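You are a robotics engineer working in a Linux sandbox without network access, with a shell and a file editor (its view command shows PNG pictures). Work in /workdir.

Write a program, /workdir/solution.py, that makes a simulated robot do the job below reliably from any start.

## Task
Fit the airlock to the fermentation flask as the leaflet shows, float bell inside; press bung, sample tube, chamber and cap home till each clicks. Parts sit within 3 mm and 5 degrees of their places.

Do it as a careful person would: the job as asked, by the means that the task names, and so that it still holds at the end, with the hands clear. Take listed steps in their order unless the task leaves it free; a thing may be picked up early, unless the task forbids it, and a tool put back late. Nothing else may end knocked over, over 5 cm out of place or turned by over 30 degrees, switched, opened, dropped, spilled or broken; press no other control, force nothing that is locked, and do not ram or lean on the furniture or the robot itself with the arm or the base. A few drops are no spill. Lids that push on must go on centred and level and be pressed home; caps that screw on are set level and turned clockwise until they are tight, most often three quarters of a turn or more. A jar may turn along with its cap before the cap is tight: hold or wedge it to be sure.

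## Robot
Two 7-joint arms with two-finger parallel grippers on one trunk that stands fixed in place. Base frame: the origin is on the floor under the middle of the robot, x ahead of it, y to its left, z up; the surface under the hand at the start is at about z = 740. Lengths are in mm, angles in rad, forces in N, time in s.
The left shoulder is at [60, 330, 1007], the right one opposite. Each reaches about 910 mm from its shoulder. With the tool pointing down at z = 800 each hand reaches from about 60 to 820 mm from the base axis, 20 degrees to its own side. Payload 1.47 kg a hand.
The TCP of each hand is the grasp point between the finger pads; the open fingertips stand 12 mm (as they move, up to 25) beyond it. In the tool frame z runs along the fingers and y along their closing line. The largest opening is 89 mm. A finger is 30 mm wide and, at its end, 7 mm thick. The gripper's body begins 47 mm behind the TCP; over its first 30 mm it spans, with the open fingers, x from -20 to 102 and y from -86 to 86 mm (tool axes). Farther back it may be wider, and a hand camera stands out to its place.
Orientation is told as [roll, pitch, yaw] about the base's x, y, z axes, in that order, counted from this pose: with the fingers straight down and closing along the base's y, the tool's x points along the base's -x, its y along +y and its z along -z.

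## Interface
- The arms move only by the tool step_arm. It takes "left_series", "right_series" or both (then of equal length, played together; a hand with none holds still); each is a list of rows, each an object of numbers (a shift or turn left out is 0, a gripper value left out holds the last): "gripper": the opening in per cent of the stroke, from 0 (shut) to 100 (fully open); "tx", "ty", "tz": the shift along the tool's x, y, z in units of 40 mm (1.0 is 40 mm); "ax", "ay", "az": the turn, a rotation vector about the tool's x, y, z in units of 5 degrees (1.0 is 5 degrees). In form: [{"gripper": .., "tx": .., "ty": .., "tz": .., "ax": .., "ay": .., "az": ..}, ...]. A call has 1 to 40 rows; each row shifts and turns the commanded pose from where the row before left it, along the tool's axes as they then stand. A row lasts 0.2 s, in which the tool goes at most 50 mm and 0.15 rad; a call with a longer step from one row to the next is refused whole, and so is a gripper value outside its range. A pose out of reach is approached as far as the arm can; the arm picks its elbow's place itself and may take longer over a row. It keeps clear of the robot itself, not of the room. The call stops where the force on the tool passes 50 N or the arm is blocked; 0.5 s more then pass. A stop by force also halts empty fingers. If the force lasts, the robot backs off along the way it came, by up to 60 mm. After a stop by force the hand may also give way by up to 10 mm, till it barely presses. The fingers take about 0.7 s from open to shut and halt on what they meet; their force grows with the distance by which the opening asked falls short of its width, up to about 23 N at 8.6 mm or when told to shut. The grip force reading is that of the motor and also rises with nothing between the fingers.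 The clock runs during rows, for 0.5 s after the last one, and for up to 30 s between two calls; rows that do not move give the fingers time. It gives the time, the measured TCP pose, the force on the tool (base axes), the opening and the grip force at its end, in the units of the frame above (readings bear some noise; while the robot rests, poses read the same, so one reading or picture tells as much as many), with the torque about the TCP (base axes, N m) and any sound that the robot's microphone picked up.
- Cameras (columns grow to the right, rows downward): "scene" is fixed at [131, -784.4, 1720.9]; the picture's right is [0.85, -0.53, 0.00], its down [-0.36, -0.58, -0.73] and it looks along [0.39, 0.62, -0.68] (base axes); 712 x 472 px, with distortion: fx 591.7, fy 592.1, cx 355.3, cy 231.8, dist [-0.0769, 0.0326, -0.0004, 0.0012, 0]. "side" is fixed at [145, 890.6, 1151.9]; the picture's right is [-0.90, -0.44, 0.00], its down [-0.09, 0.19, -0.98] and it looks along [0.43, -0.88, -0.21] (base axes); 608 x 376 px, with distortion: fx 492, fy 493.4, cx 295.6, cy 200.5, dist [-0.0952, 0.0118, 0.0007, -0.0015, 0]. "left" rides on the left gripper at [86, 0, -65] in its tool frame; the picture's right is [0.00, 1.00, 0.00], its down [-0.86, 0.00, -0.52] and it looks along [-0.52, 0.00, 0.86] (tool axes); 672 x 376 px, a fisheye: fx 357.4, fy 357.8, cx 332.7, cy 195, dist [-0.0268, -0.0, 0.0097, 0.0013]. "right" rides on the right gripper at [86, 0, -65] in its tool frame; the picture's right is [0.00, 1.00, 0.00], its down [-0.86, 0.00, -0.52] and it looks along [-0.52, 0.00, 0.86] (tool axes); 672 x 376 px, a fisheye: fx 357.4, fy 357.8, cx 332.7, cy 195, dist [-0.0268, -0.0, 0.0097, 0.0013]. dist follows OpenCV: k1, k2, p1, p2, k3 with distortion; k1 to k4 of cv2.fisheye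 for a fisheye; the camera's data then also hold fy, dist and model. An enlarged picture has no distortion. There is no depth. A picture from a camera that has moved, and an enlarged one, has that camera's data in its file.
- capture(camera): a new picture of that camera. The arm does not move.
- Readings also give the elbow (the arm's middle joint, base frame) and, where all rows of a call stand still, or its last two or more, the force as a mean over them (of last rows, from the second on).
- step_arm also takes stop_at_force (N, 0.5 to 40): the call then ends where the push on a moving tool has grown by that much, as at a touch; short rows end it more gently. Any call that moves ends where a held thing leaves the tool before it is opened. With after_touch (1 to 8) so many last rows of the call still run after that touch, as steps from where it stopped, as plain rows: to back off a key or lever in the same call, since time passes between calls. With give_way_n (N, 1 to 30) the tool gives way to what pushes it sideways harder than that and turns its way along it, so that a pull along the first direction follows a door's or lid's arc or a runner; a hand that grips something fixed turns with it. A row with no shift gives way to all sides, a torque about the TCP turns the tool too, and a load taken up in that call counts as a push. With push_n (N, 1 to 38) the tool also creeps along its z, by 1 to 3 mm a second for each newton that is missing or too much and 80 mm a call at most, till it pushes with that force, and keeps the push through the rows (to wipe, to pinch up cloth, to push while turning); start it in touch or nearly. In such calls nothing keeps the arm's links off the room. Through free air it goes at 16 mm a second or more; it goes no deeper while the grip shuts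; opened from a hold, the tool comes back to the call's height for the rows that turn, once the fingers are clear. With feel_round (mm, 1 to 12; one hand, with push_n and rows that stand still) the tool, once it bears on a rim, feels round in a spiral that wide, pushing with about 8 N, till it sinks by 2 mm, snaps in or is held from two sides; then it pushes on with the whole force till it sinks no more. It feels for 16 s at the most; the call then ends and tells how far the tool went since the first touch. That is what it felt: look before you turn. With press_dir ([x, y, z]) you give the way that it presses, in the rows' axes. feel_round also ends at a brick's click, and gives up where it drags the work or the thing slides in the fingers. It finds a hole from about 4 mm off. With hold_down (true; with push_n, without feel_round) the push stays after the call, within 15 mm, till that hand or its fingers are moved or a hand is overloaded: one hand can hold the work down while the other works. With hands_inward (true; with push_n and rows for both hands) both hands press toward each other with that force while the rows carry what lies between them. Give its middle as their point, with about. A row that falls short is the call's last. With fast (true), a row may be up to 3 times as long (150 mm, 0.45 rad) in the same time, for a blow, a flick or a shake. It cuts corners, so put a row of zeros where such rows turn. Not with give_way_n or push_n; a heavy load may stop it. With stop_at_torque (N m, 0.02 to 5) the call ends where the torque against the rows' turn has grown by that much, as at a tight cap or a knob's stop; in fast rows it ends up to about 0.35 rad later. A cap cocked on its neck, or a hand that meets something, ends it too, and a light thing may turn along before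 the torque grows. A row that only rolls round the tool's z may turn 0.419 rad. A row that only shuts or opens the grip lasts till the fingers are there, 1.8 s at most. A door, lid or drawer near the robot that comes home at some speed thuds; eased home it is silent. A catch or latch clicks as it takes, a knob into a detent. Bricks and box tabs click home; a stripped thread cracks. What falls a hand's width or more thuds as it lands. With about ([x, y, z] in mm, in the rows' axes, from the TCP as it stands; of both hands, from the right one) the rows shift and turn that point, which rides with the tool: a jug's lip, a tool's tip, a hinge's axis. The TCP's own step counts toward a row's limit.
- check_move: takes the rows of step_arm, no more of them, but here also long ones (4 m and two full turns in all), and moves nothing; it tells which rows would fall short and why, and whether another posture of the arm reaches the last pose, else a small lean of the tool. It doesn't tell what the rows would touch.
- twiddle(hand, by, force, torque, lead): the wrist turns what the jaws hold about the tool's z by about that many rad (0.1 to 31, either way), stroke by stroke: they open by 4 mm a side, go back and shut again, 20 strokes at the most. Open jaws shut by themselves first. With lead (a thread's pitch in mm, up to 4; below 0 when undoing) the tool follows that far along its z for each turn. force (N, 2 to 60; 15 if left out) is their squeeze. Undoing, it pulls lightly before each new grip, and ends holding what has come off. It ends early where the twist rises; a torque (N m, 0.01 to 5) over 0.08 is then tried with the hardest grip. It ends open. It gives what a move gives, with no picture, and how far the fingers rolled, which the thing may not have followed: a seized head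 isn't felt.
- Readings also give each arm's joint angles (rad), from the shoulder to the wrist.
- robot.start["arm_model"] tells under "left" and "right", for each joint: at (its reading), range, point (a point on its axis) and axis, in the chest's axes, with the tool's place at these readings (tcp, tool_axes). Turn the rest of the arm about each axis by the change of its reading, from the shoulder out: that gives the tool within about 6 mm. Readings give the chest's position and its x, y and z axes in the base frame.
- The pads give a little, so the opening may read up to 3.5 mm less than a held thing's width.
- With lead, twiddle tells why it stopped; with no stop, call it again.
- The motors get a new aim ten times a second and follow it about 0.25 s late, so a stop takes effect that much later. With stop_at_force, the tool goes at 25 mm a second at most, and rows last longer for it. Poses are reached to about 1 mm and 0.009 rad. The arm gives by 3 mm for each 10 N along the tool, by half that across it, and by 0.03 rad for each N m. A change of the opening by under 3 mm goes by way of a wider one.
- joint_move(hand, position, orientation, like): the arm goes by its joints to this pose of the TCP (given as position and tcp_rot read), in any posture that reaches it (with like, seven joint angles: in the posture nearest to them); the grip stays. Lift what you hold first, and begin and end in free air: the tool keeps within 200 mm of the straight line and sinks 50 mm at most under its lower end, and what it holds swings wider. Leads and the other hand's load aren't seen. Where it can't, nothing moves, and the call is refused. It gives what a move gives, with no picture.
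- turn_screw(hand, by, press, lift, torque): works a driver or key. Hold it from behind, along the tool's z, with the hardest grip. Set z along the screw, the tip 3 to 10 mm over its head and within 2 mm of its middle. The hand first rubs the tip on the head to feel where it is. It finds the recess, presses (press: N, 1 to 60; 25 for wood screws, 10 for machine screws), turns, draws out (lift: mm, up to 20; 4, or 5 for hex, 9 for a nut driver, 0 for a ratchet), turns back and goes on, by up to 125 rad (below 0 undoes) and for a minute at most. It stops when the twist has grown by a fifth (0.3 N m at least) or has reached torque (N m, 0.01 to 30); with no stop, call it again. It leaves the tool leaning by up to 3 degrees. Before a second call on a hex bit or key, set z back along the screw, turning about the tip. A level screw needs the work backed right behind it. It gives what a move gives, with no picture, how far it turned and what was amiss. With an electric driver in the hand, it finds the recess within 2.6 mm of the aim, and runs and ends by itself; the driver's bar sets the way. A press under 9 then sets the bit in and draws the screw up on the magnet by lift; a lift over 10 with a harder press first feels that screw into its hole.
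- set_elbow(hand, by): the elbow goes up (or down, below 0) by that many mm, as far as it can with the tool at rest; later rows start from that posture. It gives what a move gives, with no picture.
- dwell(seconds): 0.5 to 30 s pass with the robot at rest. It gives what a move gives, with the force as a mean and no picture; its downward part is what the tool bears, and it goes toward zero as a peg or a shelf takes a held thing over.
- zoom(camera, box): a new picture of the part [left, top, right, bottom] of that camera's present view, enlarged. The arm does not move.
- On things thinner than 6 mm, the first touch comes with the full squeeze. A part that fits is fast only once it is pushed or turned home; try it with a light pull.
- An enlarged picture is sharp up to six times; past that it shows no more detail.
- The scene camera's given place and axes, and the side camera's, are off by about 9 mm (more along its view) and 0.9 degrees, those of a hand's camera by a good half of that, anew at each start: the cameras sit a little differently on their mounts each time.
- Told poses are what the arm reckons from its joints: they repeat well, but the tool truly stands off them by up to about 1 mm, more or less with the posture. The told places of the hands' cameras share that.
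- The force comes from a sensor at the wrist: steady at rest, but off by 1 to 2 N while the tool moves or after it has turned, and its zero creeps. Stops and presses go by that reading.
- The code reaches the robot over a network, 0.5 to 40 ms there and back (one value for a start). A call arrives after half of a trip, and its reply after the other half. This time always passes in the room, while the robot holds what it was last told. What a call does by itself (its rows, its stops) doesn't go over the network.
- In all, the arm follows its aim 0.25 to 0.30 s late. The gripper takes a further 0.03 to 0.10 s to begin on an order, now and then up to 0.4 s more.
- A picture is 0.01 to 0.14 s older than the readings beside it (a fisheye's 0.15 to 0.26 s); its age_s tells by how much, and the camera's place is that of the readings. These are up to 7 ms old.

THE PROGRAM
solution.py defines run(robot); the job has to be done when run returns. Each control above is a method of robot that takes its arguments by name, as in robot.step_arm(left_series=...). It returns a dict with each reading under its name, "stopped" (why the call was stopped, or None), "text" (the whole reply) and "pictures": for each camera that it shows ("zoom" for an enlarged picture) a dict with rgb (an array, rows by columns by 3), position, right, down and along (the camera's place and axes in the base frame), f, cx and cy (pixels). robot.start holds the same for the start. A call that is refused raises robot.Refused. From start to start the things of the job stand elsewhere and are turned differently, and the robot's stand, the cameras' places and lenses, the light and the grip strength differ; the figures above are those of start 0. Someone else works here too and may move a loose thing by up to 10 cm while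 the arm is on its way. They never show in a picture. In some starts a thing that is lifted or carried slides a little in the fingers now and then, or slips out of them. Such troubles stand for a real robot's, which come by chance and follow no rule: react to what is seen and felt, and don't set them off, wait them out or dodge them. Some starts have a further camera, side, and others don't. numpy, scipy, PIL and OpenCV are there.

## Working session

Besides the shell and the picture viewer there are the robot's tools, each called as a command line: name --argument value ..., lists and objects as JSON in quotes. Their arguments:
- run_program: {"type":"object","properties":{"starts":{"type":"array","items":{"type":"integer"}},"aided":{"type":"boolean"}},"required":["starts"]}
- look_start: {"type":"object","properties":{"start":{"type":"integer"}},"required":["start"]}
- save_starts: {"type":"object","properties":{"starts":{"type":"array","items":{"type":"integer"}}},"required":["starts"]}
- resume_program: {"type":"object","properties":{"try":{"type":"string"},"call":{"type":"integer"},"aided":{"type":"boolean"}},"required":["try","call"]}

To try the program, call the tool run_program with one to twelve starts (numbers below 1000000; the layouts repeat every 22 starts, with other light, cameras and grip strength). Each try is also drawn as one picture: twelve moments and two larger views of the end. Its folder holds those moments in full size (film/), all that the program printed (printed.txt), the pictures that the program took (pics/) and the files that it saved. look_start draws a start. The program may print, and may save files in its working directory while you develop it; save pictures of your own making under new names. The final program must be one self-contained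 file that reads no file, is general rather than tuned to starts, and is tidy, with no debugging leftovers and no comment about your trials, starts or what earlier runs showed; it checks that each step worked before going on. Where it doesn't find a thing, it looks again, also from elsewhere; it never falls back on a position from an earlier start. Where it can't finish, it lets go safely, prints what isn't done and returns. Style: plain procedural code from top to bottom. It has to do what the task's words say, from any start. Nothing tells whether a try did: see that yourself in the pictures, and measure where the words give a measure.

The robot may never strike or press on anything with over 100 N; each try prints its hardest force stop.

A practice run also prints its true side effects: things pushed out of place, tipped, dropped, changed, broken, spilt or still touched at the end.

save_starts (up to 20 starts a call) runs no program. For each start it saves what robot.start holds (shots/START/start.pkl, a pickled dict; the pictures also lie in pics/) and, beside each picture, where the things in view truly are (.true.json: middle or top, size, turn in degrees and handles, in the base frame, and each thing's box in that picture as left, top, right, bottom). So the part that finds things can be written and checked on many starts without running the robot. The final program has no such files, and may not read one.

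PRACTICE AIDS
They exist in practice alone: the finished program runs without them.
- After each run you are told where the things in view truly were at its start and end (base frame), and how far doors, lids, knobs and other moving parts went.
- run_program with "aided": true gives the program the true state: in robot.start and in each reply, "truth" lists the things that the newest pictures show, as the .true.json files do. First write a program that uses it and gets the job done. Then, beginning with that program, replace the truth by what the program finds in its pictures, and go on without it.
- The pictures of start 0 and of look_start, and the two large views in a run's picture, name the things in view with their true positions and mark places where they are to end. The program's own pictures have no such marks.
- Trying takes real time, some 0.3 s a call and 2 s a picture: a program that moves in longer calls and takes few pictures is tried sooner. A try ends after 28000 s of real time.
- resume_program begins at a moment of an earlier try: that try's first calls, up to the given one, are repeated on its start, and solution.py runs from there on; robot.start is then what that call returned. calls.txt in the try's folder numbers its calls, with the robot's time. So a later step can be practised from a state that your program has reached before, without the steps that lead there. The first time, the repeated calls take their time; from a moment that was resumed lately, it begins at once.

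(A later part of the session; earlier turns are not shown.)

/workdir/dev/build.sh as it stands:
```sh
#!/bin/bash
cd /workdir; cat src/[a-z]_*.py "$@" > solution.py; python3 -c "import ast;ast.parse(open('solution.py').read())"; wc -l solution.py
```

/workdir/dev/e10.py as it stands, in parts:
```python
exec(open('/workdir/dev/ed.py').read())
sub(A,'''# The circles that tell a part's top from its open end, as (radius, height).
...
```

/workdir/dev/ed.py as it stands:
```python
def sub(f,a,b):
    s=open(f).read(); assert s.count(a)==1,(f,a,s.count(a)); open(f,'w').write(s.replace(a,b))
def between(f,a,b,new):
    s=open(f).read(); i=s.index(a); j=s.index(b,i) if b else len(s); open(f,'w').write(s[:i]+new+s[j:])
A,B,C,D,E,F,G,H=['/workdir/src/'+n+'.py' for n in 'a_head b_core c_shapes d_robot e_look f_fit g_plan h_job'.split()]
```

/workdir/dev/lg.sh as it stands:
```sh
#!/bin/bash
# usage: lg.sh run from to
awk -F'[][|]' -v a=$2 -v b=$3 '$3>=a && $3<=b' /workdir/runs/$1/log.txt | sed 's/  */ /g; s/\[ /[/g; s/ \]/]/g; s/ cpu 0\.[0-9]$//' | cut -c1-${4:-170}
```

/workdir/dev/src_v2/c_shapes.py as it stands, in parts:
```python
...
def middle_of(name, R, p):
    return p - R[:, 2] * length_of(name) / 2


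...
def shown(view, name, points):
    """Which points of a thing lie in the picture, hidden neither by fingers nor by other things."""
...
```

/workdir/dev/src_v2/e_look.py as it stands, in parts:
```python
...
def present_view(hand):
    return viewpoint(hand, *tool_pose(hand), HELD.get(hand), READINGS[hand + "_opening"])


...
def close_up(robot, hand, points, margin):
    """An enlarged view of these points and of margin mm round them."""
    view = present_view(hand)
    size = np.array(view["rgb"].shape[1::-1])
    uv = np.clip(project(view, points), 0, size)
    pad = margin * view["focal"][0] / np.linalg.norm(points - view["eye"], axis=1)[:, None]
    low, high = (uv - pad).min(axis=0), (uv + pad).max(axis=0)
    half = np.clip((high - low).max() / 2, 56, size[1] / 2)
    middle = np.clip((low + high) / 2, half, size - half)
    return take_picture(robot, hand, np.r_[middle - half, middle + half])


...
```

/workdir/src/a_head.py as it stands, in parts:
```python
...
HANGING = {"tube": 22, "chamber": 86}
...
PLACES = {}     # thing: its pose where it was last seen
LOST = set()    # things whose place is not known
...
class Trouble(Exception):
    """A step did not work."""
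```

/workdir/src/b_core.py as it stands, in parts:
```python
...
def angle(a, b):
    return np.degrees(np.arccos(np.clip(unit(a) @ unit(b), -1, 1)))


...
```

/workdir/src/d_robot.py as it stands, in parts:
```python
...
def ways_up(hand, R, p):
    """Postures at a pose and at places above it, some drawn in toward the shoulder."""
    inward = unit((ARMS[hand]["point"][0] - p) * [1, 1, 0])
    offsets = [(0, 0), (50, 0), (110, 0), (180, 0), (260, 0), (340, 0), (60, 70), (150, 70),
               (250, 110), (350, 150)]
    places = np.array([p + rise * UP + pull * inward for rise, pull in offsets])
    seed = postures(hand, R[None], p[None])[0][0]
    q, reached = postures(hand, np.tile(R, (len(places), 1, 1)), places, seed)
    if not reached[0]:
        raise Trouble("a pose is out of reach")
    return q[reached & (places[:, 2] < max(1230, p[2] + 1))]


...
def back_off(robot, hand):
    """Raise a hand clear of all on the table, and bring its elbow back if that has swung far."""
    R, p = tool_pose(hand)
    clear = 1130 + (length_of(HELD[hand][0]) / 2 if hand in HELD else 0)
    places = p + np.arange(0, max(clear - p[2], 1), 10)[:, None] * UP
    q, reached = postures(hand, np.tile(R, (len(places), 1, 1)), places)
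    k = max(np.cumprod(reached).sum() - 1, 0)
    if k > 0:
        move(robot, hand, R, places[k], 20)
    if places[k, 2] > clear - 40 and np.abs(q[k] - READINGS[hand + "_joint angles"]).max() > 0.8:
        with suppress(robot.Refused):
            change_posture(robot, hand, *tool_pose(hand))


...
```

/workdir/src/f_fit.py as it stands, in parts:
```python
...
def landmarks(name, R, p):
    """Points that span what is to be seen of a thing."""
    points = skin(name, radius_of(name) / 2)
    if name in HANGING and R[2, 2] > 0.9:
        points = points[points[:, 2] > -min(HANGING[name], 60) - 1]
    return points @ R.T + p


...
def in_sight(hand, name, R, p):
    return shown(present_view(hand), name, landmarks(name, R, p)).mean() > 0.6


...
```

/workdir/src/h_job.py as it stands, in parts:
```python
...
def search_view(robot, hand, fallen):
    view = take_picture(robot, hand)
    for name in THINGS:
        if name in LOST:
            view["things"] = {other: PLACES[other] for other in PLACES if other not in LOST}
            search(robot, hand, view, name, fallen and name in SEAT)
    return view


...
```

```bash
cd /workdir && dev/lg.sh 022_start18 0 70 200 | head -70; cat dev/raw.py dev/mont.py
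```

```text
[12|6] calibrate_camera ['left'] ->
[12|8] fit1 flask 0.43 n134 [596.9 -6.3 905.] d[-10.2 -8.3 0.] tilt 0.0 err [1.9 -0.3 0.5] tilt 0
[12|8] rest flask 0.80 [594. -7.5 904.7] err [-1. -1.5 0.2] tilt 0/0
[12|9] fit2 stand 0.23 n255 [681.6 390.8 875.] d[10.7 0.6 0.] tilt 0.0
[12|10] fit3 stand 0.53 n267 [566.8 -288.8 875.1] d[-2.3 -6.5 0.1] tilt 0.0
[12|11] fit4 bung 0.89 n228 [550.1 184.4 772.] d[0.5 -0.8 -0.] tilt 0.3 err [-1.8 -1.6 -0.] tilt 0
[12|11] rest bung 0.89 [550.1 184.4 772.] err [-1.8 -1.6 -0.] tilt 0/0
[12|12] fit5 tube 0.61 n605 [571.8 -264.5 897.1] d[0.7 -10.4 0.] tilt 0.0 err [1.7 11.5 0.1] tilt 0
[12|12] rest tube 0.61 [571.8 -264.5 897.1] err [1.7 11.5 0.1] tilt 0/0
[12|13] fit6 bell 0.81 n293 [656.3 183.8 775.] d[-0.7 -0.5 0.] tilt 0.2 err [-1.7 -1.3 0.5] tilt 0
[12|13] rest bell 0.81 [656.3 183.8 775.] err [-1.7 -1.3 0.5] tilt 0/0
[28|22] calibrate_camera ['right'] ->
[30|26] fit7 chamber 0.21 n579 [558.4 -334.3 961.1] d[-4.2 -10.7 0.] tilt 0.1 err [-3.6 10.7 0.1] tilt 0
[30|26] rest chamber 0.21 [558.8 -335.9 957.5] err [-3.4 9.1 -3.5] tilt 0/0
[30|27] fit8 cap 0.91 n237 [379.9 -126. 753.] d[-0.7 -0.5 -0.] tilt 0.2 err [-1.1 1. 0.5] tilt 0
[30|27] rest cap 0.91 [379.9 -126. 753.] err [-1.1 1. 0.5] tilt 0/0
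[36|32] fit9 chamber 0.25 n626 [563.8 -318.2 961.] d[1.1 5.4 -0.] tilt 0.0 err [1.8 26.8 0.] tilt 0
[36|32] rest chamber 0.25 [563.8 -318.2 961.] err [1.8 26.8 0.] tilt 0/0
[40|35] fit10 chamber 0.18 n529 [564.9 -334.2 961.1] d[2.3 -10.6 0.] tilt 0.0 err [2.9 10.8 0.1] tilt 0
[40|35] rest chamber 0.19 [564.8 -334.3 961.1] err [2.8 10.8 0.1] tilt 0/0
[51|41] fit11 chamber 0.25 n663 [556.2 -333.6 961.] d[-6.4 -10. -0.] tilt 0.0 err [-5.8 11.4 0.] tilt 0
[51|41] rest chamber 0.25 [556.2 -333.6 961.] err [-5.8 11.4 0.] tilt 0/0
[54|44] fit12 chamber 0.18 n488 [567.8 -314.6 961.1] d[5.1 8.9 0.] tilt 0.1 err [5.7 30.3 0.1] tilt 0
[54|44] rest chamber 0.17 [567.9 -314.6 960.9] err [5.9 30.2 -0.1] tilt 0/0
[99|62] TROUBLE in survey not found: chamber
[112|66] END [] cpu 6
import sys,pickle,cv2,numpy as np
sys.path.insert(0,'/workdir/dev')
from mont import mont
# raw.py cols scale run:n ...
ims=[]
for a in sys.argv[3:]:
    r,n=a.split(':'); v,name,g,_,_,res,t=pickle.load(open(f'/workdir/runs/{r}/f{int(n):03d}.pkl','rb'))
    im=np.clip(cv2.imdecode(v['rgb'],1)[:,:,::-1]*1.4,0,255).astype(np.uint8).copy()
    cv2.putText(im,f"{a[4:]} t{t and t.get('tilt')}",(5,30),0,1,(255,255,255),2); ims.append(im)
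mont(ims,'/workdir/dev/m.png',int(sys.argv[1]),float(sys.argv[2]))
import sys,cv2,numpy as np
def mont(files,out,cols=3,scale=1.0):
    ims=[cv2.imread(f) if isinstance(f,str) else f for f in files]
    ims=[cv2.resize(i,None,fx=scale,fy=scale,interpolation=cv2.INTER_AREA if scale<1 else cv2.INTER_CUBIC) for i in ims]
    h=max(i.shape[0] for i in ims); w=max(i.shape[1] for i in ims)
    rows=(len(ims)+cols-1)//cols
    M=np.zeros((rows*h,cols*w,3),np.uint8)
    for k,i in enumerate(ims):
        M[(k//cols)*h:(k//cols)*h+i.shape[0],(k%cols)*w:(k%cols)*w+i.shape[1]]=i
    cv2.imwrite(out,M)
if __name__=='__main__':
    mont(sys.argv[4:],sys.argv[1],int(sys.argv[2]),float(sys.argv[3]))
```

```bash
cd /workdir/runs/022_start18 && python3 ../../dev/mont.py ../../dev/m.png 3 0.9 f003_stand.jpg f005_tube.jpg f007_chamber.jpg; ls pics | head -30
```

```text
000_left.json
000_left.png
000_right.json
000_right.png
000_scene.json
000_scene.png
000_side.json
000_side.png
007_zoom.json
007_zoom.png
008_zoom.json
008_zoom.png
009_left.json
009_left.png
010_zoom.json
010_zoom.png
011_zoom.json
011_zoom.png
012_zoom.json
012_zoom.png
013_zoom.json
013_zoom.png
014_zoom.json
014_zoom.png
015_zoom.json
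015_zoom.png
017_left.json
017_left.png
020_left.json
020_left.png
```

View /workdir/dev/m.png

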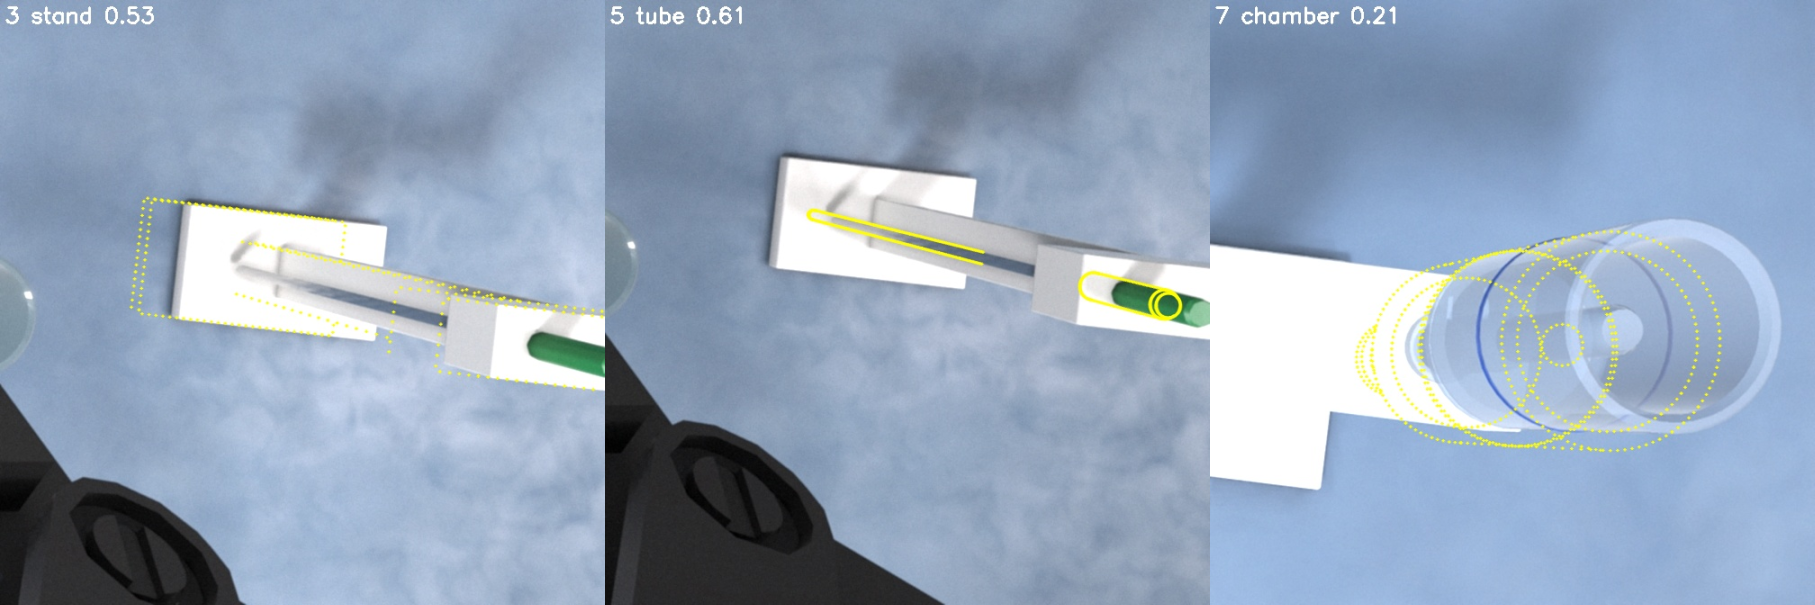

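```bash
cd /workdir && python3 - <<'E'
exec(open('dev/ed.py').read())
sub(D,"""    if not reached[0]:
        raise Trouble("a pose is out of reach")
    return q[reached & (places[:, 2] < max(1230, p[2] + 1))]
""","""    return np.vstack([q[0], q[1:][(reached & (places[:, 2] < 1230))[1:]]])
""")
sub(D,"k = max(np.cumprod(reached).sum() - 1, 0)","k = max(np.cumprod(reached).sum() - 2, 0)")
sub(F,"""    return shown(present_view(hand), name, landmarks(name, R, p)).mean() > 0.6
""","""    view = present_view(hand)
    return (angle(middle_of(name, R, p) - view["eye"], view["axes"][:, 2]) < 40
            and shown(view, name, landmarks(name, R, p)).mean() > 0.6)
""")
sub(H,"""        if name in LOST:
            view["things"] = {other: PLACES[other] for other in PLACES if other not in LOST}
""","""        if name in LOST or (name == "stand" and LOST & set(HANGING)):
            view["things"] = {other: PLACES[other] for other in set(PLACES) - LOST - {name}}
""")
E
grep -h "rest stand\|fit.* stand" runs/022_*/log.txt | awk '{print $4}' | sort -n | tr '\n' ' '; for s in 6 19; do dev/lg.sh 022_start$s 0 400 150 | grep -v "top \[\|tcp \[\|fit[0-9]* \(flask\|stand\)" | head -120; done
```

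```text
0.20 0.23 0.53 0.80 0.84 0.85 0.85 0.85 0.85 0.85 0.86 0.86 0.87 0.87 0.87 0.87 0.87 0.88 0.88 0.88 0.88 0.88 0.88 0.89 0.90 0.90 0.90 0.90 0.90 0.91 0.91 0.91 0.91 0.92 0.92 0.93 0.94 0.94 0.94 0.95 0.95 0.95 0.96 0.97 0.98 0.98 0.98 0.99 0.99 0.99 0.99 1.00 1.00 [11|5] calibrate_camera ['left'] ->
[11|7] rest flask 0.83 [700.5 38.5 905.] err [-0.5 -1.5 0.5] tilt 0/0
[11|9] fit3 tube 0.93 n601 [630.6 -214.4 897.] d[-0.3 -1.1 -0.] tilt 0.0 err [-1.4 -3.4 -0.] tilt 0
[11|9] rest tube 0.93 [630.6 -214.4 897.] err [-1.4 -3.4 -0.] tilt 0/0
[11|10] fit4 bell 0.85 n324 [531.2 23.4 775.] d[-0. -0.3 -0.] tilt 0.2 err [-1.8 -1.7 0.5] tilt 0
[11|10] rest bell 0.85 [531.2 23.4 775.] err [-1.8 -1.7 0.5] tilt 0/0
[15|13] fit5 bung 0.91 n228 [414.4 215.3 771.8] d[0.4 -1.2 -0.2] tilt 0.2 err [-1.6 -0.8 -0.2] tilt 0
[15|13] rest bung 0.91 [414.4 215.3 771.8] err [-1.6 -0.8 -0.2] tilt 0/0
[15|14] fit6 cap 0.93 n241 [463.1 -106.7 753.] d[-0.7 -1. 0.] tilt 0.1 err [-0.9 -1.8 0.5] tilt 0
[15|14] rest cap 0.93 [463.1 -106.7 753.] err [-0.9 -1.8 0.5] tilt 0/0
[27|21] calibrate_camera ['right'] ->
[27|23] fit7 chamber 0.87 n527 [606.8 -277.6 961.] d[-1. -1.2 -0.1] tilt 0.2 err [-1.3 -0.6 -0.] tilt 0
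[27|23] rest chamber 0.88 [606.7 -277.7 960.5] err [-1.4 -0.8 -0.5] tilt 0/0
[33|27] survey [] -> cpu 2.6
[36|29] plan_grasp ['bung'] -> left az -82 tilt 10 lean 10 reach 15 open 70
[46|33] rest flask 0.85 [701.3 38.6 905.1] err [0.3 -1.4 0.6] tilt 0/0
[53|37] fit10 bung 0.97 n222 [415.6 216.7 771.5] d[1.2 1.5 -0.6] tilt 0.3 err [-0.4 0.7 -0.5] tilt 0
[53|37] rest bung 0.97 [415.6 216.7 771.5] err [-0.4 0.7 -0.5] tilt 0/0
[56|39] fit11 bung 0.83 n227 [415.9 216.3 772.] d[0.3 -0.4 0.5] tilt 0.1 err [-0.1 0.3 -0.] tilt 0
[56|39] rest bung 0.88 [415.9 216.3 772.2] err [-0.1 0.2 0.2] tilt 0/0
[58|41] fit12 bung 0.87 n239 [415.7 216.3 771.5] d[-0.1 -0. -0.7] tilt 0.0 err [-0.3 0.3 -0.5] tilt 0
[58|41] rest bung 0.87 [415.7 216.3 771.5] err [-0.3 0.3 -0.5] tilt 0/0
[64|45] fit13 bung 0.74 n227 [415.8 216.1 822.6] d[0. -0.1 0.6] tilt 0.4 err [-0.3 0.1 0.6] tilt 0
[64|45] pick_up ['bung', 'left'] -> cpu 1.8
[70|48] fit14 bung 0.74 n227 [673.7 53.5 972.5] d[-0. -0. -0.] tilt 0.4 err [-0.3 -0.6 -0.5] tilt 0
[70|49] rest flask 0.92 [699.9 39.6 903.7] err [-1.1 -0.4 -0.8] tilt 0/0
[71|51] fit16 bung 0.75 n225 [674.6 54.8 971.2] d[-0. 0. -0.1] tilt 0.4 err [-0.4 -0.3 0.2] tilt 0
[71|52] rest flask 0.92 [700.2 39.6 904.3] err [-0.8 -0.4 -0.2] tilt 0/0
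[78|57] line_up ['left'] -> cpu 1.1
[85|64] HEARD snap
[88|67] fit18 bung 0.78 n227 [700.5 39.7 921.1] d[0.2 0.2 0.8] tilt 0.3 err [-0.6 -0.3 0.2] tilt 0
[88|67] rest bung 0.86 [700.5 39.7 921.4] err [-0.4 -0.3 0.4] tilt 0/0
[88|67] insert ['left'] ->
[88|67] assemble ['bung'] -> cpu 4.2
[92|69] plan_grasp ['tube'] -> right az -74 tilt 30 lean 30 reach 19 open 30 cpu 1.1
[105|74] rest flask 0.92 [701.1 39.4 904.4] err [0.1 -0.6 -0.1] tilt 0/0
[105|75] rest stand 0.88 [618.7 -244.5 874.8] err [-1.3 -0.5 0.3] tilt 0/0
[111|78] fit21 tube 0.90 n201 [631.7 -211.4 897.] d[1.1 3. -0.] tilt 0.1 err [-0.2 -0.4 -0.] tilt 0
[111|78] rest tube 0.90 [631.7 -211.4 897.] err [-0.2 -0.4 -0.] tilt 0/0
[114|80] fit22 tube 0.77 n236 [631.9 -211.7 897.] d[0.2 -0.3 0.1] tilt 0.0 err [-0.1 -0.7 0.] tilt 0
[114|80] rest tube 0.77 [631.9 -211.7 897.] err [-0.1 -0.7 0.] tilt 0/0
[116|82] fit23 tube 0.66 n251 [631.9 -211.9 897.] d[0. -0.2 -0.] tilt 0.1 err [-0.3 -0.9 0.] tilt 0
[116|82] rest tube 0.66 [631.9 -211.9 897.] err [-0.3 -0.9 0.] tilt 0/0
[124|86] fit24 tube 0.77 n305 [633.1 -212.7 1044.3] d[-0.4 0.6 0.2] tilt 0.2 err [-0.1 0.5 0.3] tilt 0
[124|86] pick_up ['tube', 'right'] -> cpu 1.4
[132|89] fit25 tube 0.80 n299 [673.2 36.7 1099.8] d[0.1 0.1 -0.2] tilt 0.7 err [-0.4 -0.6 -0.2] tilt 1
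[132|90] fit26 bung 0.87 n172 [700.5 38.9 920.1] d[-0.6 -0.5 -0.3] tilt 0.2 err [-0.5 -1.1 -0.9] tilt 0
[132|90] rest bung 0.87 [700.4 38.8 919.9] err [-0.5 -1.1 -1.1] tilt 0/0
[133|92] fit27 tube 0.81 n299 [672.8 36.6 1097.9] d[-0.1 -0.1 -0.4] tilt 0.1 err [-0.1 -0.3 -0.1] tilt 0
[133|93] fit28 bung 0.86 n178 [700.7 39. 920.] d[0.2 0.1 0.1] tilt 0.2 err [-0.3 -1. -1.] tilt 0
[133|93] rest bung 0.87 [700.7 39. 920.1] err [-0.3 -1. -0.9] tilt 0/0
[137|95] line_up ['right'] ->
[144|96] HEARD snap
[148|99] fit29 tube 0.84 n243 [699.4 51.4 942.1] d[-0.1 -0. -0.] tilt 0.1 err [-0.7 -0.5 -0.9] tilt 0
[148|99] rest tube 0.84 [699.4 51.4 942.1] err [-0.7 -0.5 -0.9] tilt 0/0
[148|99] insert ['right'] ->
[148|99] assemble ['tube'] -> cpu 3.7
[150|100] plan_grasp ['chamber'] -> right az 12 tilt 20 lean 20 reach 44 open 53 cpu 1.0
[157|104] rest flask 0.93 [700.4 40.1 904.3] err [-0.6 0.1 -0.2] tilt 0/0
[157|105] rest stand 0.91 [618.1 -244.2 874.3] err [-1.9 -0.2 -0.2] tilt 0/0
[161|108] fit32 chamber 0.92 n506 [606.9 -277.9 960.4] d[0.3 -0.2 -0.1] tilt 0.2 err [-1.2 -0.9 -0.6] tilt 0
[161|108] rest chamber 0.93 [607. -277.9 960.6] err [-1.2 -0.9 -0.4] tilt 0/0
[164|110] fit33 chamber 0.90 n527 [607.3 -277.1 960.4] d[0.3 0.8 -0.2] tilt 0.2 err [-0.9 -0.1 -0.6] tilt 0
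[164|110] rest chamber 0.89 [607.3 -277.1 960.3] err [-0.9 -0.1 -0.7] tilt 0/0
[166|112] fit34 chamber 0.85 n484 [607.3 -277.4 960.5] d[0. -0.2 0.1] tilt 0.1 err [-0.8 -0.4 -0.5] tilt 0
[166|112] rest chamber 0.85 [607.4 -277.4 960.6] err [-0.7 -0.4 -0.4] tilt 0/0
[175|120] fit35 chamber 0.83 n440 [606.4 -277.4 1003.7] d[-0.5 0.4 0.3] tilt 0.2 err [-0.7 -0.3 -0.3] tilt 0
[175|120] pick_up ['chamber', 'right'] -> cpu 1.6
[180|123] fit36 chamber 0.83 n440 [688.7 21.8 1060.5] d[-0. -0. -0.] tilt 0.3 err [-0.5 -1. -0.5] tilt 0
[180|124] fit37 bung 0.88 n178 [700.3 39. 920.5] d[-0.1 -1.1 0.1] tilt 0.2 err [-0.6 -1. -0.5] tilt 0
[180|124] rest bung 0.89 [700.4 39. 920.6] err [-0.6 -1. -0.4] tilt 0/0
[181|126] fit38 chamber 0.83 n440 [688.8 22. 1059.2] d[0. 0. 0.] tilt 0.3 err [-0.4 -0.8 0.2] tilt 0
[181|127] fit39 bung 0.86 n176 [700.4 39.2 920.6] d[0. 0.2 0.] tilt 0.1 err [-0.6 -0.8 -0.4] tilt 0
[181|127] rest bung 0.89 [700.4 39.2 920.8] err [-0.6 -0.8 -0.2] tilt 0/0
[189|133] line_up ['right'] -> cpu 1.2
[192|135] HEARD snap
[194|138] fit40 chamber 0.88 n529 [701.6 29.1 1006.8] d[0.3 -0.1 0.] tilt 0.1 err [-0.5 -0.9 -0.2] tilt 0
[194|138] rest chamber 0.88 [701.5 29.1 1006.7] err [-0.6 -0.9 -0.3] tilt 0/0
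[194|138] insert ['right'] ->
[194|138] assemble ['chamber'] -> cpu 4.1
[196|139] plan_grasp ['bell'] -> left az 6 tilt 20 lean 20 reach 10 open 39 cpu 2.1
[212|145] rest flask 0.90 [700.4 38.5 904.3] err [-0.6 -1.5 -0.2] tilt 0/0
[212|146] rest stand 0.85 [619.6 -246.3 874.2] err [-0.4 -2.3 -0.3] tilt 0/0
[216|149] fit43 bell 0.92 n287 [531.8 24.4 775.1] d[0.6 1.1 0.] tilt 0.3 err [-1.3 -0.7 0.6] tilt 0
[216|149] rest bell 0.93 [531.8 24.4 774.9] err [-1.3 -0.7 0.4] tilt 0/0
[219|151] fit44 bell 0.93 n299 [532.4 24.4 775.4] d[0.6 0. 0.5] tilt 0.3 err [-0.7 -0.7 0.9] tilt 0
[219|151] rest bell 0.95 [532.5 24.5 775.6] err [-0.6 -0.6 1.1] tilt 0/0
[221|153] fit45 bell 0.88 n310 [532. 24.8 775.5] d[-0.4 0.3 -0.1] tilt 0.4 err [-1. -0.3 1.] tilt 0
[221|153] rest bell 0.88 [532. 24.8 775.5] err [-1. -0.3 1.] tilt 0/0
[226|157] fit46 bell 0.89 n280 [530.8 24.9 824.2] d[-0.5 0. -0.6] tilt 0.4 err [-1.3 -0.2 -0.3] tilt 0
[226|157] pick_up ['bell', 'left'] -> cpu 1.3
[232|160] fit47 bell 0.89 n280 [688.2 37. 1075.9] d[0. -0. 0.1] tilt 0.5 err [-0.8 -0.1 -0.6] tilt 0
[232|161] fit48 chamber 0.88 n517 [701.3 29.7 1006.5] d[0.2 1.1 0.2] tilt 0.2 err [-0.8 -0.4 -0.5] tilt 0
[232|161] rest chamber 0.86 [701.4 29.6 1006.8] err [-0.8 -0.4 -0.2] tilt 0/0
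[233|163] fit49 bell 0.88 n281 [689. 37.4 1077.1] d[0. 0. -0.1] tilt 0.3 err [-1.1 0.4 -0.4] tilt 0
[233|164] fit50 chamber 0.86 n519 [701.3 29.6 1006.7] d[-0.1 0. -0.1] tilt 0.3 err [-0.9 -0.4 -0.3] tilt 0
[233|164] rest chamber 0.87 [701.4 29.6 1006.8] err [-0.9 -0.5 -0.2] tilt 0/0
[238|167] line_up ['left'] -> cpu 1.1
[244|172] fit51 bell 0.84 n300 [700.3 28.4 994.9] d[-1. -1.2 0.] tilt 0.2 err [-0.7 -0.6 -0.6] tilt 0
[244|172] rest bell 0.83 [700.3 28.4 994.8] err [-0.8 -0.6 -0.7] tilt 0/0
[244|172] insert ['left'] ->
[244|172] assemble ['bell'] -> cpu 4.9
[245|173] plan_grasp ['cap'] -> left az -86 tilt 20 lean 20 reach 12 open 60 cpu 1.1
[251|177] rest stand 0.94 [618.6 -245.6 874.2] err [-1.4 -1.6 -0.3] tilt 0/0
[257|180] fit53 cap 0.95 n218 [464.2 -104.7 753.3] d[1.1 2. 0.3] tilt 0.1 err [0.2 0.3 0.8] tilt 0
[257|180] rest cap 0.95 [464.2 -104.8 753.4] err [0.2 0.2 0.9] tilt 0/0
[260|182] fit54 cap 0.98 n227 [464.5 -105. 753.4] d[0.3 -0.2 0.] tilt 0.3 err [0.5 0.1 0.9] tilt 0
[260|182] rest cap 0.98 [464.5 -105. 753.4] err [0.5 0.1 0.9] tilt 0/0
[262|184] fit55 cap 0.94 n232 [464.6 -104.9 753.5] d[0. 0.1 0.1] tilt 0.3 err [0.6 0.1 1.] tilt 0
[262|184] rest cap 0.95 [464.6 -104.9 753.5] err [0.6 0.1 1.] tilt 0/0
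[268|188] fit56 cap 0.91 n210 [465. -106. 803.2] d[0.6 -0.9 -0.9] tilt 0.5 err [0. 0.1 -0.3] tilt 0
[268|188] pick_up ['cap', 'left'] -> cpu 1.1
[273|191] fit57 cap 0.90 n209 [671.6 20.9 1055.4] d[0. -0. 0.] tilt 0.4 err [-0.3 -0.1 -0.1] tilt 1
[273|192] fit58 chamber 0.91 n461 [701.3 29.7 1006.7] d[-0.1 0.1 -0.1] tilt 0.1 err [-0.9 -0.3 -0.3] tilt 0
[273|192] rest chamber 0.89 [701.3 29.7 1006.7] err [-0.8 -0.3 -0.3] tilt 0/0
[274|194] fit59 cap 0.92 n209 [672.5 22.2 1054.2] d[0. -0. 0.] tilt 0.4 err [-0.5 0.2 -0.3] tilt 1
[274|195] fit60 chamber 0.88 n462 [701.4 29.8 1006.7] d[0.2 0.1 -0.] tilt 0.2 err [-0.7 -0.3 -0.3] tilt 0
[274|195] rest chamber 0.88 [701.4 29.8 1006.8] err [-0.6 -0.3 -0.2] tilt 0/0
[279|197] line_up ['left'] ->
[286|204] HEARD snap
[11|5] calibrate_camera ['left'] ->
[11|7] rest flask 0.24 [582.8 -84.2 905.] err [16.8 10.8 0.5] tilt 0/0
[11|9] fit3 bung 0.97 n222 [748.6 133.1 771.8] d[-1.1 -0.9 -0.2] tilt 0.0 err [-0.4 -0.9 -0.2] tilt 0
[11|9] rest bung 0.97 [748.6 133.1 771.8] err [-0.4 -0.9 -0.2] tilt 0/0
[11|10] fit4 tube 0.89 n588 [719.5 -203.3 896.9] d[-0.6 -0.8 -0.1] tilt 0.1 err [0.6 -2.2 -0.1] tilt 0
[11|10] rest tube 0.89 [719.5 -203.3 896.9] err [0.6 -2.2 -0.1] tilt 0/0
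[15|13] rest flask 0.90 [564.8 -97.1 905.1] err [-1.2 -2.1 0.6] tilt 0/0
[15|14] fit6 bell 0.88 n332 [430.2 -116.8 775.] d[-0.3 -0.2 -0.] tilt 0.1 err [-1.8 -2.9 0.5] tilt 0
[15|14] rest bell 0.88 [430.2 -116.8 775.] err [-1.8 -2.9 0.5] tilt 0/0
[15|15] fit7 cap 0.91 n243 [430.9 -239.3 753.] d[-0.5 -1.5 0.] tilt 0.2 err [-1.1 -3.3 0.5] tilt 0
[15|15] rest cap 0.91 [430.9 -239.3 753.] err [-1.1 -3.3 0.5] tilt 0/0
[27|22] calibrate_camera ['right'] ->
[27|24] fit8 chamber 0.81 n522 [705.9 -269.9 960.9] d[-0.7 2.4 -0.] tilt 0.1 err [-0. 0.2 -0.1] tilt 0
[27|24] rest chamber 0.89 [705.8 -270.6 958.2] err [-0.1 -0.5 -2.8] tilt 0/0
[33|28] survey [] -> cpu 2.9
[36|30] plan_grasp ['bung'] -> left az -17 tilt 10 lean 10 reach 15 open 70
[51|37] fit10 bung 0.92 n221 [748.3 134.1 771.9] d[-0.3 0.9 -0.2] tilt 0.2 err [-0.6 0.1 -0.1] tilt 0
[51|37] rest bung 0.93 [748.3 134.1 771.9] err [-0.6 0. -0.1] tilt 0/0
[54|39] fit11 bung 0.94 n225 [749.4 134.2 772.] d[1. 0.2 0.1] tilt 0.2 err [0.4 0.2 0.] tilt 0
[54|39] rest bung 0.95 [749.4 134.2 772.1] err [0.5 0.2 0.1] tilt 0/0
[56|41] fit12 bung 0.90 n240 [748.6 134.1 771.9] d[-0.7 -0.1 -0.1] tilt 0.1 err [-0.3 0.1 -0.1] tilt 0
[56|41] rest bung 0.92 [748.7 134.1 772.] err [-0.3 0.1 -0.] tilt 0/0
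[62|46] fit13 bung 0.85 n226 [748.3 134.6 822.8] d[-0. 0.3 0.3] tilt 0.2 err [-0.6 0.7 -0.2] tilt 0
[62|46] pick_up ['bung', 'left'] -> cpu 1.5
[68|49] fit14 bung 0.78 n226 [556.9 -67.8 972.2] d[0. -0. 0.1] tilt 0.3 err [-0.1 0.1 0.2] tilt 0
[68|50] rest flask 0.97 [564.9 -95. 904.3] err [-1.1 0. -0.2] tilt 0/0
[70|52] fit16 bung 0.79 n226 [556.8 -66.6 971.4] d[-0. 0. -0.1] tilt 0.2 err [-1.2 0.4 0.4] tilt 0
[70|53] rest flask 1.00 [564.6 -95.4 904.5] err [-1.4 -0.4 0.] tilt 0/0
[78|59] line_up ['left'] ->
[85|66] HEARD snap
[88|69] fit18 bung 0.85 n225 [565. -94.9 920.5] d[0.4 0.4 0.] tilt 0.2 err [-1.1 1.1 -0.5] tilt 0
[88|69] rest bung 0.89 [565. -94.9 920.7] err [-1. 1. -0.3] tilt 0/0
[88|69] insert ['left'] ->
[88|69] assemble ['bung'] -> cpu 3.6
[93|71] plan_grasp ['tube'] -> right az -53 tilt 20 lean 20 reach 19 open 30
[107|76] rest stand 0.91 [712.2 -236.2 873.8] err [-0.8 -1.2 -0.7] tilt 0/0
[111|79] fit20 tube 0.91 n235 [719.1 -201.3 897.] d[-0.4 2. 0.] tilt 0.0 err [0.1 -0.4 -0.] tilt 0
[111|79] rest tube 0.91 [719.1 -201.3 897.] err [0.1 -0.4 -0.] tilt 0/0
[114|81] fit21 tube 0.79 n251 [719.3 -201.6 897.] d[0.3 -0.3 0.1] tilt 0.1 err [0.4 -0.5 0.] tilt 0
[114|81] rest tube 0.79 [719.3 -201.6 897.] err [0.4 -0.5 0.] tilt 0/0
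[116|83] fit22 tube 0.64 n262 [719. -201.8 897.1] d[-0.3 -0.2 0.] tilt 0.2 err [0.1 -0.6 0.1] tilt 0
[116|83] rest tube 0.64 [719. -201.8 897.1] err [0.1 -0.6 0.1] tilt 0/0
[127|89] fit23 tube 0.88 n332 [718.4 -202.3 1045.1] d[-0.3 -0.1 0.5] tilt 0.4 err [-0.2 -0. 1.1] tilt 0
[127|89] pick_up ['tube', 'right'] -> cpu 1.2
[132|92] fit24 tube 0.88 n333 [545.3 -87.4 1098.7] d[-0.2 -0.1 -0.4] tilt 0.2 err [-0.5 -0.5 0.7] tilt 0
[132|93] fit25 bung 0.86 n208 [564.9 -96.1 920.3] d[-0.1 -1.2 -0.4] tilt 0.1 err [-1.1 -0.1 -0.7] tilt 0
[132|93] rest bung 0.90 [564.8 -96.2 919.7] err [-1.2 -0.1 -1.3] tilt 0/0
[134|95] fit26 tube 0.88 n333 [544.9 -88.6 1098.8] d[0.1 0. 0.3] tilt 0.1 err [-1. -0.6 0.8] tilt 0
[134|96] fit27 bung 0.88 n208 [564.7 -95.6 920.1] d[-0.1 0.6 0.5] tilt 0.3 err [-1.3 0.5 -0.9] tilt 0
[134|96] rest bung 0.88 [564.7 -95.6 920.1] err [-1.3 0.5 -0.9] tilt 0/0
[141|102] line_up ['right'] -> cpu 1.1
[148|103] HEARD snap
[151|106] fit28 tube 0.82 n254 [559.7 -84.9 944.2] d[1. -0.4 2.1] tilt 0.2 err [-0.2 0.2 1.2] tilt 0
[151|106] rest tube 0.82 [559.7 -84.9 944.2] err [-0.2 0.2 1.2] tilt 0/0
[151|106] insert ['right'] ->
[151|106] assemble ['tube'] -> cpu 3.5
[153|107] plan_grasp ['chamber'] -> right az 18 tilt 0 lean 0 reach 40 open 53
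[158|110] rest stand 0.99 [712. -235.8 873.9] err [-1. -0.8 -0.6] tilt 0/0
[162|113] fit30 chamber 0.81 n553 [704.7 -271. 958.6] d[-1.1 -0.4 0.4] tilt 0.0 err [-1.3 -1. -2.4] tilt 0
[162|113] rest chamber 0.86 [705.4 -270.8 959.8] err [-0.8 -0.8 -1.2] tilt 0/0
[165|115] fit31 chamber 0.86 n589 [705. -270.7 959.7] d[-0.3 0.1 -0.1] tilt 0.1 err [-1. -0.6 -1.3] tilt 0
[165|115] rest chamber 0.86 [705. -270.7 959.6] err [-1. -0.6 -1.4] tilt 0/0
[167|117] fit32 chamber 0.58 n606 [704.4 -271.5 959.8] d[-0.5 -0.8 0.3] tilt 0.3 err [-1.3 -1.4 -1.1] tilt 0
[167|117] rest chamber 0.83 [705.5 -271.2 961.4] err [-0.4 -1.1 0.4] tilt 0/0
[174|123] fit33 chamber 0.85 n522 [705.6 -271. 1004.7] d[0.2 0. -0.3] tilt 0.2 err [-0.2 -1.1 -0.3] tilt 0
[174|123] pick_up ['chamber', 'right'] -> cpu 1.6
[179|126] fit34 chamber 0.82 n518 [554.2 -101.3 1058.5] d[0. 0. 0.] tilt 0.2 err [-0.7 -1.2 -0.5] tilt 0
[179|127] fit35 bung 0.86 n185 [564.9 -96.3 920.6] d[0.3 -0.7 0.5] tilt 0.3 err [-1. -0.2 -0.4] tilt 0
[179|127] rest bung 0.88 [564.9 -96.3 920.6] err [-1. -0.2 -0.4] tilt 0/0
[180|129] fit36 chamber 0.81 n517 [555. -100.7 1059.6] d[-0. -0. -0.] tilt 0.2 err [-0.9 -0.6 -0.4] tilt 0
[180|130] fit37 bung 0.88 n185 [565.3 -96.1 920.5] d[0.3 0.2 -0.2] tilt 0.4 err [-0.7 -0. -0.5] tilt 0
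[180|130] rest bung 0.88 [565.3 -96.1 920.5] err [-0.7 -0. -0.5] tilt 0/0
[184|132] line_up ['right'] -> cpu 1.1
[187|134] HEARD snap
[189|137] fit38 chamber 0.85 n588 [569.9 -105.3 1006.7] d[0.1 -0.3 0.3] tilt 0.1 err [-0.2 -1.3 -0.3] tilt 0
[189|137] rest chamber 0.85 [570. -105.3 1006.9] err [-0.1 -1.2 -0.1] tilt 0/0
[189|137] insert ['right'] ->
[189|137] assemble ['chamber'] -> cpu 3.9
[192|138] plan_grasp ['bell'] -> right az 62 tilt 0 lean -0 reach 10 open 39 cpu 1.0
[196|141] rest flask 0.93 [564.9 -95.5 904.4] err [-1.1 0.5 -0.1] tilt 0/0
[202|144] fit40 bell 0.91 n308 [431.4 -114.6 775.4] d[1.2 2.3 0.4] tilt 0.2 err [-0.6 -0.6 0.9] tilt 0
[202|144] rest bell 0.92 [431.5 -114.4 775.7] err [-0.5 -0.5 1.2] tilt 0/0
[205|146] fit41 bell 0.78 n321 [431.4 -114.5 775.1] d[-0.1 -0. -0.6] tilt 0.3 err [-0.7 -0.5 0.6] tilt 0
[205|146] rest bell 0.86 [431.2 -114.8 774.5] err [-1. -0.9 -0.] tilt 0/0
[207|148] fit42 bell 0.88 n325 [431. -114.7 774.5] d[-0.2 0.2 0.] tilt 0.4 err [-1.1 -0.7 -0.] tilt 0
[207|148] rest bell 0.88 [431. -114.7 774.5] err [-1.1 -0.7 -0.] tilt 0/0
[213|153] fit43 bell 0.85 n279 [430.6 -114.3 824.4] d[-0.5 -0.2 0.6] tilt 0.9 err [-0.6 -1.3 -0.1] tilt 1
[213|153] pick_up ['bell', 'right'] -> cpu 1.1
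[218|156] fit44 bell 0.76 n268 [558.5 -99.4 1079.4] d[2.6 1.5 4.] tilt 5.7 err [-0.1 -1.1 -0.] tilt 5
[218|157] fit45 chamber 0.89 n533 [569.7 -105.1 1006.5] d[0.3 -0.7 0.1] tilt 0.2 err [-0.4 -1. -0.5] tilt 0
[218|157] rest chamber 0.89 [569.9 -105.1 1006.9] err [-0.2 -1. -0.1] tilt 0/0
[220|159] fit46 bell 0.80 n267 [555.6 -101.4 1077.4] d[-0.1 -0. -0.2] tilt 0.1 err [-0.4 -0.4 -0.1] tilt 0
[220|160] fit47 chamber 0.86 n528 [569.9 -105.2 1007.] d[0. -0.1 0.1] tilt 0.2 err [-0.2 -1.1 -0.] tilt 0
[220|160] rest chamber 0.85 [569.9 -105.2 1007.1] err [-0.2 -1.1 0.1] tilt 0/0
[227|166] line_up ['right'] -> cpu 1.2
[236|175] fit48 bell 0.85 n307 [569.4 -105.4 995.4] d[-0.5 -0.2 0.4] tilt 0.1 err [-0.6 -0.3 -0.1] tilt 0
[236|175] rest bell 0.86 [569.7 -105.2 996.1] err [-0.4 -0.2 0.6] tilt 0/0
[236|175] insert ['right'] ->
[236|175] assemble ['bell'] -> cpu 3.6
[238|176] plan_grasp ['cap'] -> right az 25 tilt 0 lean -0 reach 12 open 60
[244|179] rest flask 0.94 [564.9 -95.1 904.4] err [-1.1 0.9 -0.1] tilt 0/0
[244|180] rest stand 0.98 [713.2 -235.3 873.9] err [0.2 -0.3 -0.6] tilt 0/0
[249|183] fit51 cap 0.89 n234 [431.2 -236.3 753.1] d[0.3 3. 0.] tilt 0.2 err [-0.8 -0.3 0.6] tilt 0
[249|183] rest cap 0.89 [431.2 -236.3 753.1] err [-0.8 -0.3 0.6] tilt 0/0
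[252|185] fit52 cap 0.91 n235 [431.4 -236. 753.] d[0.2 0.3 -0.1] tilt 0.2 err [-0.6 0. 0.5] tilt 0
[252|185] rest cap 0.91 [431.4 -236. 753.] err [-0.6 0. 0.5] tilt 0/0
[254|187] fit53 cap 0.95 n227 [431.6 -236.3 753.2] d[0.1 -0.3 0.3] tilt 0.2 err [-0.5 -0.3 0.7] tilt 0
[254|187] rest cap 0.95 [431.6 -236.3 753.3] err [-0.4 -0.3 0.8] tilt 0/0
[263|195] fit54 cap 0.85 n203 [431.5 -236.8 803.2] d[0. -0.4 0.] tilt 0.2 err [-0.5 -0.8 0.7] tilt 0
[263|195] pick_up ['cap', 'right'] -> cpu 1.1
[269|198] fit55 cap 0.83 n203 [555.8 -109.4 1054.8] d[-0.3 -0. 0.6] tilt 0.2 err [-1.2 -0.4 0.3] tilt 0
[269|199] fit56 chamber 0.80 n455 [569.6 -105.1 1006.5] d[0.2 -1.1 0.2] tilt 0.1 err [-0.3 -1.1 -0.5] tilt 0
[269|199] rest chamber 0.85 [569.9 -105.1 1007.1] err [-0.1 -1.1 0.1] tilt 0/0
[270|201] fit57 cap 0.85 n203 [555.6 -109.5 1054.9] d[-0.1 -0. -0.1] tilt 0.2 err [-0.4 -0.5 0.4] tilt 0
[270|202] fit58 chamber 0.84 n454 [569.9 -105.1 1007.] d[-0. 0. -0.1] tilt 0.1 err [-0.1 -1.1 0.] tilt 0
[270|202] rest chamber 0.84 [569.8 -105.1 1006.9] err [-0.1 -1. -0.1] tilt 0/0
[274|204] line_up ['right'] -> cpu 1.0
[280|211] HEARD snap
[284|214] fit59 cap 0.85 n236 [570.1 -105. 1011.7] d[0.3 0.1 0.3] tilt 0.1 err [-0.9 -1. 0.2] tilt 0
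[284|214] rest cap 0.86 [570.1 -105. 1011.7] err [-0.9 -1. 0.2] tilt 0/0
```

```bash
cd /workdir && ls runs/022_start6 | grep -v "^f[0-9]\|^state\|^w[0-9]"; head -c 600 runs/022_start6/printed.txt; dev/build.sh dev/hooks.py; dev/lg.sh 022_start17 60 200 150 | grep -v "top \[\|tcp \[\|fit[0-9]* \(flask\|stand\)\|rest" | head -70
```

```text
calls.txt
film
film.png
log.txt
pics
printed.txt
solution.py
RESULT ['bung', 'tube', 'chamber', 'bell', 'cap']
1702 solution.py
[82|64] HEARD snap
[86|67] fit18 bung 0.83 n240 [717.6 212.4 920.8] d[0.5 0.1 1.2] tilt 0.4 err [-0.3 0.4 -0.2] tilt 0
[86|67] insert ['left'] ->
[86|67] assemble ['bung'] -> cpu 3.8
[89|69] plan_grasp ['tube'] -> left az -44 tilt 20 lean 20 reach 19 open 30 cpu 1.0
[100|76] fit21 tube 0.91 n236 [600.6 -155.8 896.9] d[0.1 1. 0.] tilt 0.2 err [-0.5 0. -0.1] tilt 0
[103|78] fit22 tube 0.72 n254 [601.1 -156.1 896.9] d[0.4 -0.3 0.] tilt 0.4 err [-0.3 -0.4 -0.1] tilt 0
[105|80] fit23 tube 0.71 n264 [600.2 -157.3 897.] d[-0.8 -1.2 0.1] tilt 0.5 err [-1.2 -1.7 0.] tilt 0
[117|88] fit24 tube 0.90 n333 [598.9 -158.7 1042.4] d[0.2 0.7 -0.9] tilt 1.4 err [-1.3 0.6 -0.5] tilt 1
[117|88] pick_up ['tube', 'left'] -> cpu 1.2
[120|89] HEARD thud
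[120|89] STOP stopped in row 14 (left hand): the held thing left the tool; the commanded pose [0.9 2.3 0.] [0.3 0.9 0.3]
[120|89] TROUBLE in line_up stopped in row 14 (left hand): the held thing left the tool; the commanded pose is now the measured one
[123|93] fit25 tube 0.76 n843 [717.4 75.8 746.8] d[13.8 16.6 0.] tilt 88.5 err [0.1 -1.3 -0.1] tilt 88 cpu 2.5
[123|94] fit26 tube 0.73 n843 [717.4 75.3 746.8] d[0. -0.5 0.] tilt 88.5 err [-1. -0.9 -0.1] tilt 88
[123|95] fit27 tube 0.22 n499 [600. -153.6 896.8] d[-0.4 2.7 -0.] tilt 0.1 err [-71.2 -175.6 79.8] tilt 88
[123|96] fit28 tube 0.16 n249 [714.7 211.3 949.2] d[-6.2 10.3 12.] tilt 0.0 err [43.7 189.3 132.2] tilt 88
[123|96] plan_grasp ['tube'] -> left az -131 tilt 1 lean -90 reach 19 open 30
[138|103] fit31 tube 0.73 n608 [719.1 76.5 746.8] d[1.7 1.2 -0.] tilt 88.5 err [0.9 0.3 -0.2] tilt 88
[141|105] fit32 tube 0.82 n573 [719.3 76.3 746.8] d[0.2 -0.2 0.] tilt 88.4 err [1. 0. -0.2] tilt 88
[143|107] fit33 tube 0.82 n537 [718.8 75.7 746.8] d[-0.5 -0.5 -0.] tilt 88.4 err [0.4 -0.5 -0.2] tilt 88
[149|112] STOP stopped in row 8 (left hand): the held thing left the tool; the commanded pose i [0.2 -0.1 -0.3] [-0.4 0.2 0.4]
[149|112] TROUBLE in pick_up stopped in row 8 (left hand): the held thing left the tool; the commanded pose is now the measured one
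[157|116] fit34 tube 0.71 n868 [719.4 75.3 746.8] d[14.2 15.9 0.] tilt 88.5 err [-0.6 -1.2 -0.1] tilt 88 cpu 2.4
[157|117] fit35 tube 0.60 n869 [721.7 72.9 746.8] d[2.2 -2.3 -0.] tilt 88.6 err [1.3 -3.2 -0.] tilt 88
[157|118] fit36 tube 0.25 n517 [602.9 -161.2 896.7] d[5. -4.3 -0.] tilt 0.3 err [-70.4 -183. 79.7] tilt 88
[157|119] fit37 tube 0.18 n368 [715.6 210.4 941.3] d[-3.1 10.5 2.] tilt 0.1 err [42.4 188.4 124.3] tilt 88
[157|119] plan_grasp ['tube'] -> left az 49 tilt 11 lean 100 reach 25 open 30
[169|126] fit40 tube 0.72 n699 [720.2 76.2 746.8] d[-1.5 3.2 0.] tilt 88.6 err [-1.2 0.9 0.] tilt 88
[172|128] fit41 tube 0.81 n457 [720.1 75.4 746.7] d[-0. -0.7 -0.] tilt 88.6 err [-0.6 -0.4 -0.] tilt 88
[174|130] fit42 tube 0.89 n348 [720.1 75.9 746.7] d[-0.1 0.4 -0.1] tilt 88.6 err [-0.7 -0. -0.] tilt 88
[179|134] fit43 tube 0.75 n219 [719.2 74.7 796.5] d[-0.3 -0.8 -0.2] tilt 88.7 err [-1. 0.3 -0.1] tilt 88
[179|134] pick_up ['tube', 'left'] -> cpu 1.3
[190|139] lay_down ['left'] ->
[196|143] fit44 tube 0.72 n583 [552.5 244.8 746.8] d[18.6 10. -0.] tilt 88.5 err [-0.4 -1.9 -0.1] tilt 89 cpu 2.2
[196|144] fit45 tube 0.66 n581 [552.3 244.7 746.8] d[-0.2 -0.1 0.] tilt 88.5 err [-0.5 -2.1 -0.1] tilt 89
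[196|144] plan_grasp ['tube'] -> left az 31 tilt 19 lean 70 reach 36 open 30
[208|150] fit47 tube 0.87 n561 [553.5 246. 746.7] d[1.2 1.3 -0.] tilt 88.3 err [0.1 0.2 -0.4] tilt 89
[210|152] fit48 tube 0.88 n468 [553.4 246.3 746.6] d[-0.1 0.3 -0.1] tilt 88.3 err [0. 0.5 -0.5] tilt 89
[212|154] fit49 tube 0.84 n415 [554.3 246.1 746.6] d[0.9 -0.3 -0.] tilt 88.4 err [0.9 0.2 -0.4] tilt 89
[219|160] fit50 tube 0.80 n324 [552.8 245.9 796.3] d[-1.1 0.2 0.1] tilt 88.6 err [-0.5 -0.1 -0.5] tilt 89
[219|160] pick_up ['tube', 'left'] -> cpu 1.3
[222|161] STOP stopped in row 9 (left hand): the held thing left the tool; the commanded pose i [-0.2 -0.8 -0.9] [0.7 0.7 1.]
[222|161] TROUBLE in line_up stopped in row 9 (left hand): the held thing left the tool; the commanded pose is now the measured one
[228|165] fit51 tube 0.75 n680 [545.2 295. 746.8] d[2.2 -3.7 0.] tilt 88.5 err [2.4 -2.5 -0.1] tilt 88 cpu 1.9
[228|166] fit52 tube 0.67 n664 [541.1 298.7 746.8] d[-4.1 3.7 -0.] tilt 88.5 err [-0.9 -0. -0.1] tilt 88
[228|166] plan_grasp ['tube'] -> left az 34 tilt 19 lean 70 reach 36 open 30
[239|172] fit54 tube 0.92 n561 [541.4 299.3 746.7] d[0.3 0.6 -0.] tilt 88.4 err [-0.5 0.3 -0.3] tilt 88
[242|174] fit55 tube 0.88 n470 [541.6 299. 746.8] d[0.1 -0.2 0.] tilt 88.5 err [-0.4 0.2 -0.2] tilt 88
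[244|176] fit56 tube 0.89 n415 [541.8 299.6 746.8] d[0.3 0.6 0.1] tilt 88.4 err [-0.1 0.7 -0.2] tilt 88
[251|182] fit57 tube 0.80 n328 [540.9 298.9 796.5] d[-0.9 -0.3 -0.5] tilt 88.7 err [-1.2 -0.7 -0.2] tilt 89
[251|182] pick_up ['tube', 'left'] -> cpu 1.2
[258|185] fit58 tube 0.90 n328 [718.7 95.8 1096.3] d[-0.2 -0.2 0.4] tilt 0.3 err [-0.4 0.2 -0.7] tilt 0
[258|186] fit59 bung 0.77 n234 [718.7 213.3 917.6] d[1.2 1.4 0.3] tilt 0.5 err [0.9 1.3 -3.4] tilt 0
[259|188] fit60 tube 0.88 n328 [720. 95.8 1096.7] d[-0.1 -0.1 0.1] tilt 0.3 err [0.3 -0.2 -0.3] tilt 0
[259|189] fit61 bung 0.80 n239 [718.6 213. 917.9] d[-0.1 -0.3 0.4] tilt 0.4 err [0.7 1. -3.1] tilt 0
[266|191] line_up ['left'] ->
[275|195] fit62 tube 0.82 n274 [718.7 199.2 944.] d[-1. -1.4 4.1] tilt 0.2 err [-0.3 -1. 0.] tilt 0
[275|195] insert ['left'] ->
[283|199] fit63 tube 0.83 n298 [718.7 200.2 944.1] d[0. 1. 0.] tilt 0.1 err [-0.3 0. 0.1] tilt 0
```

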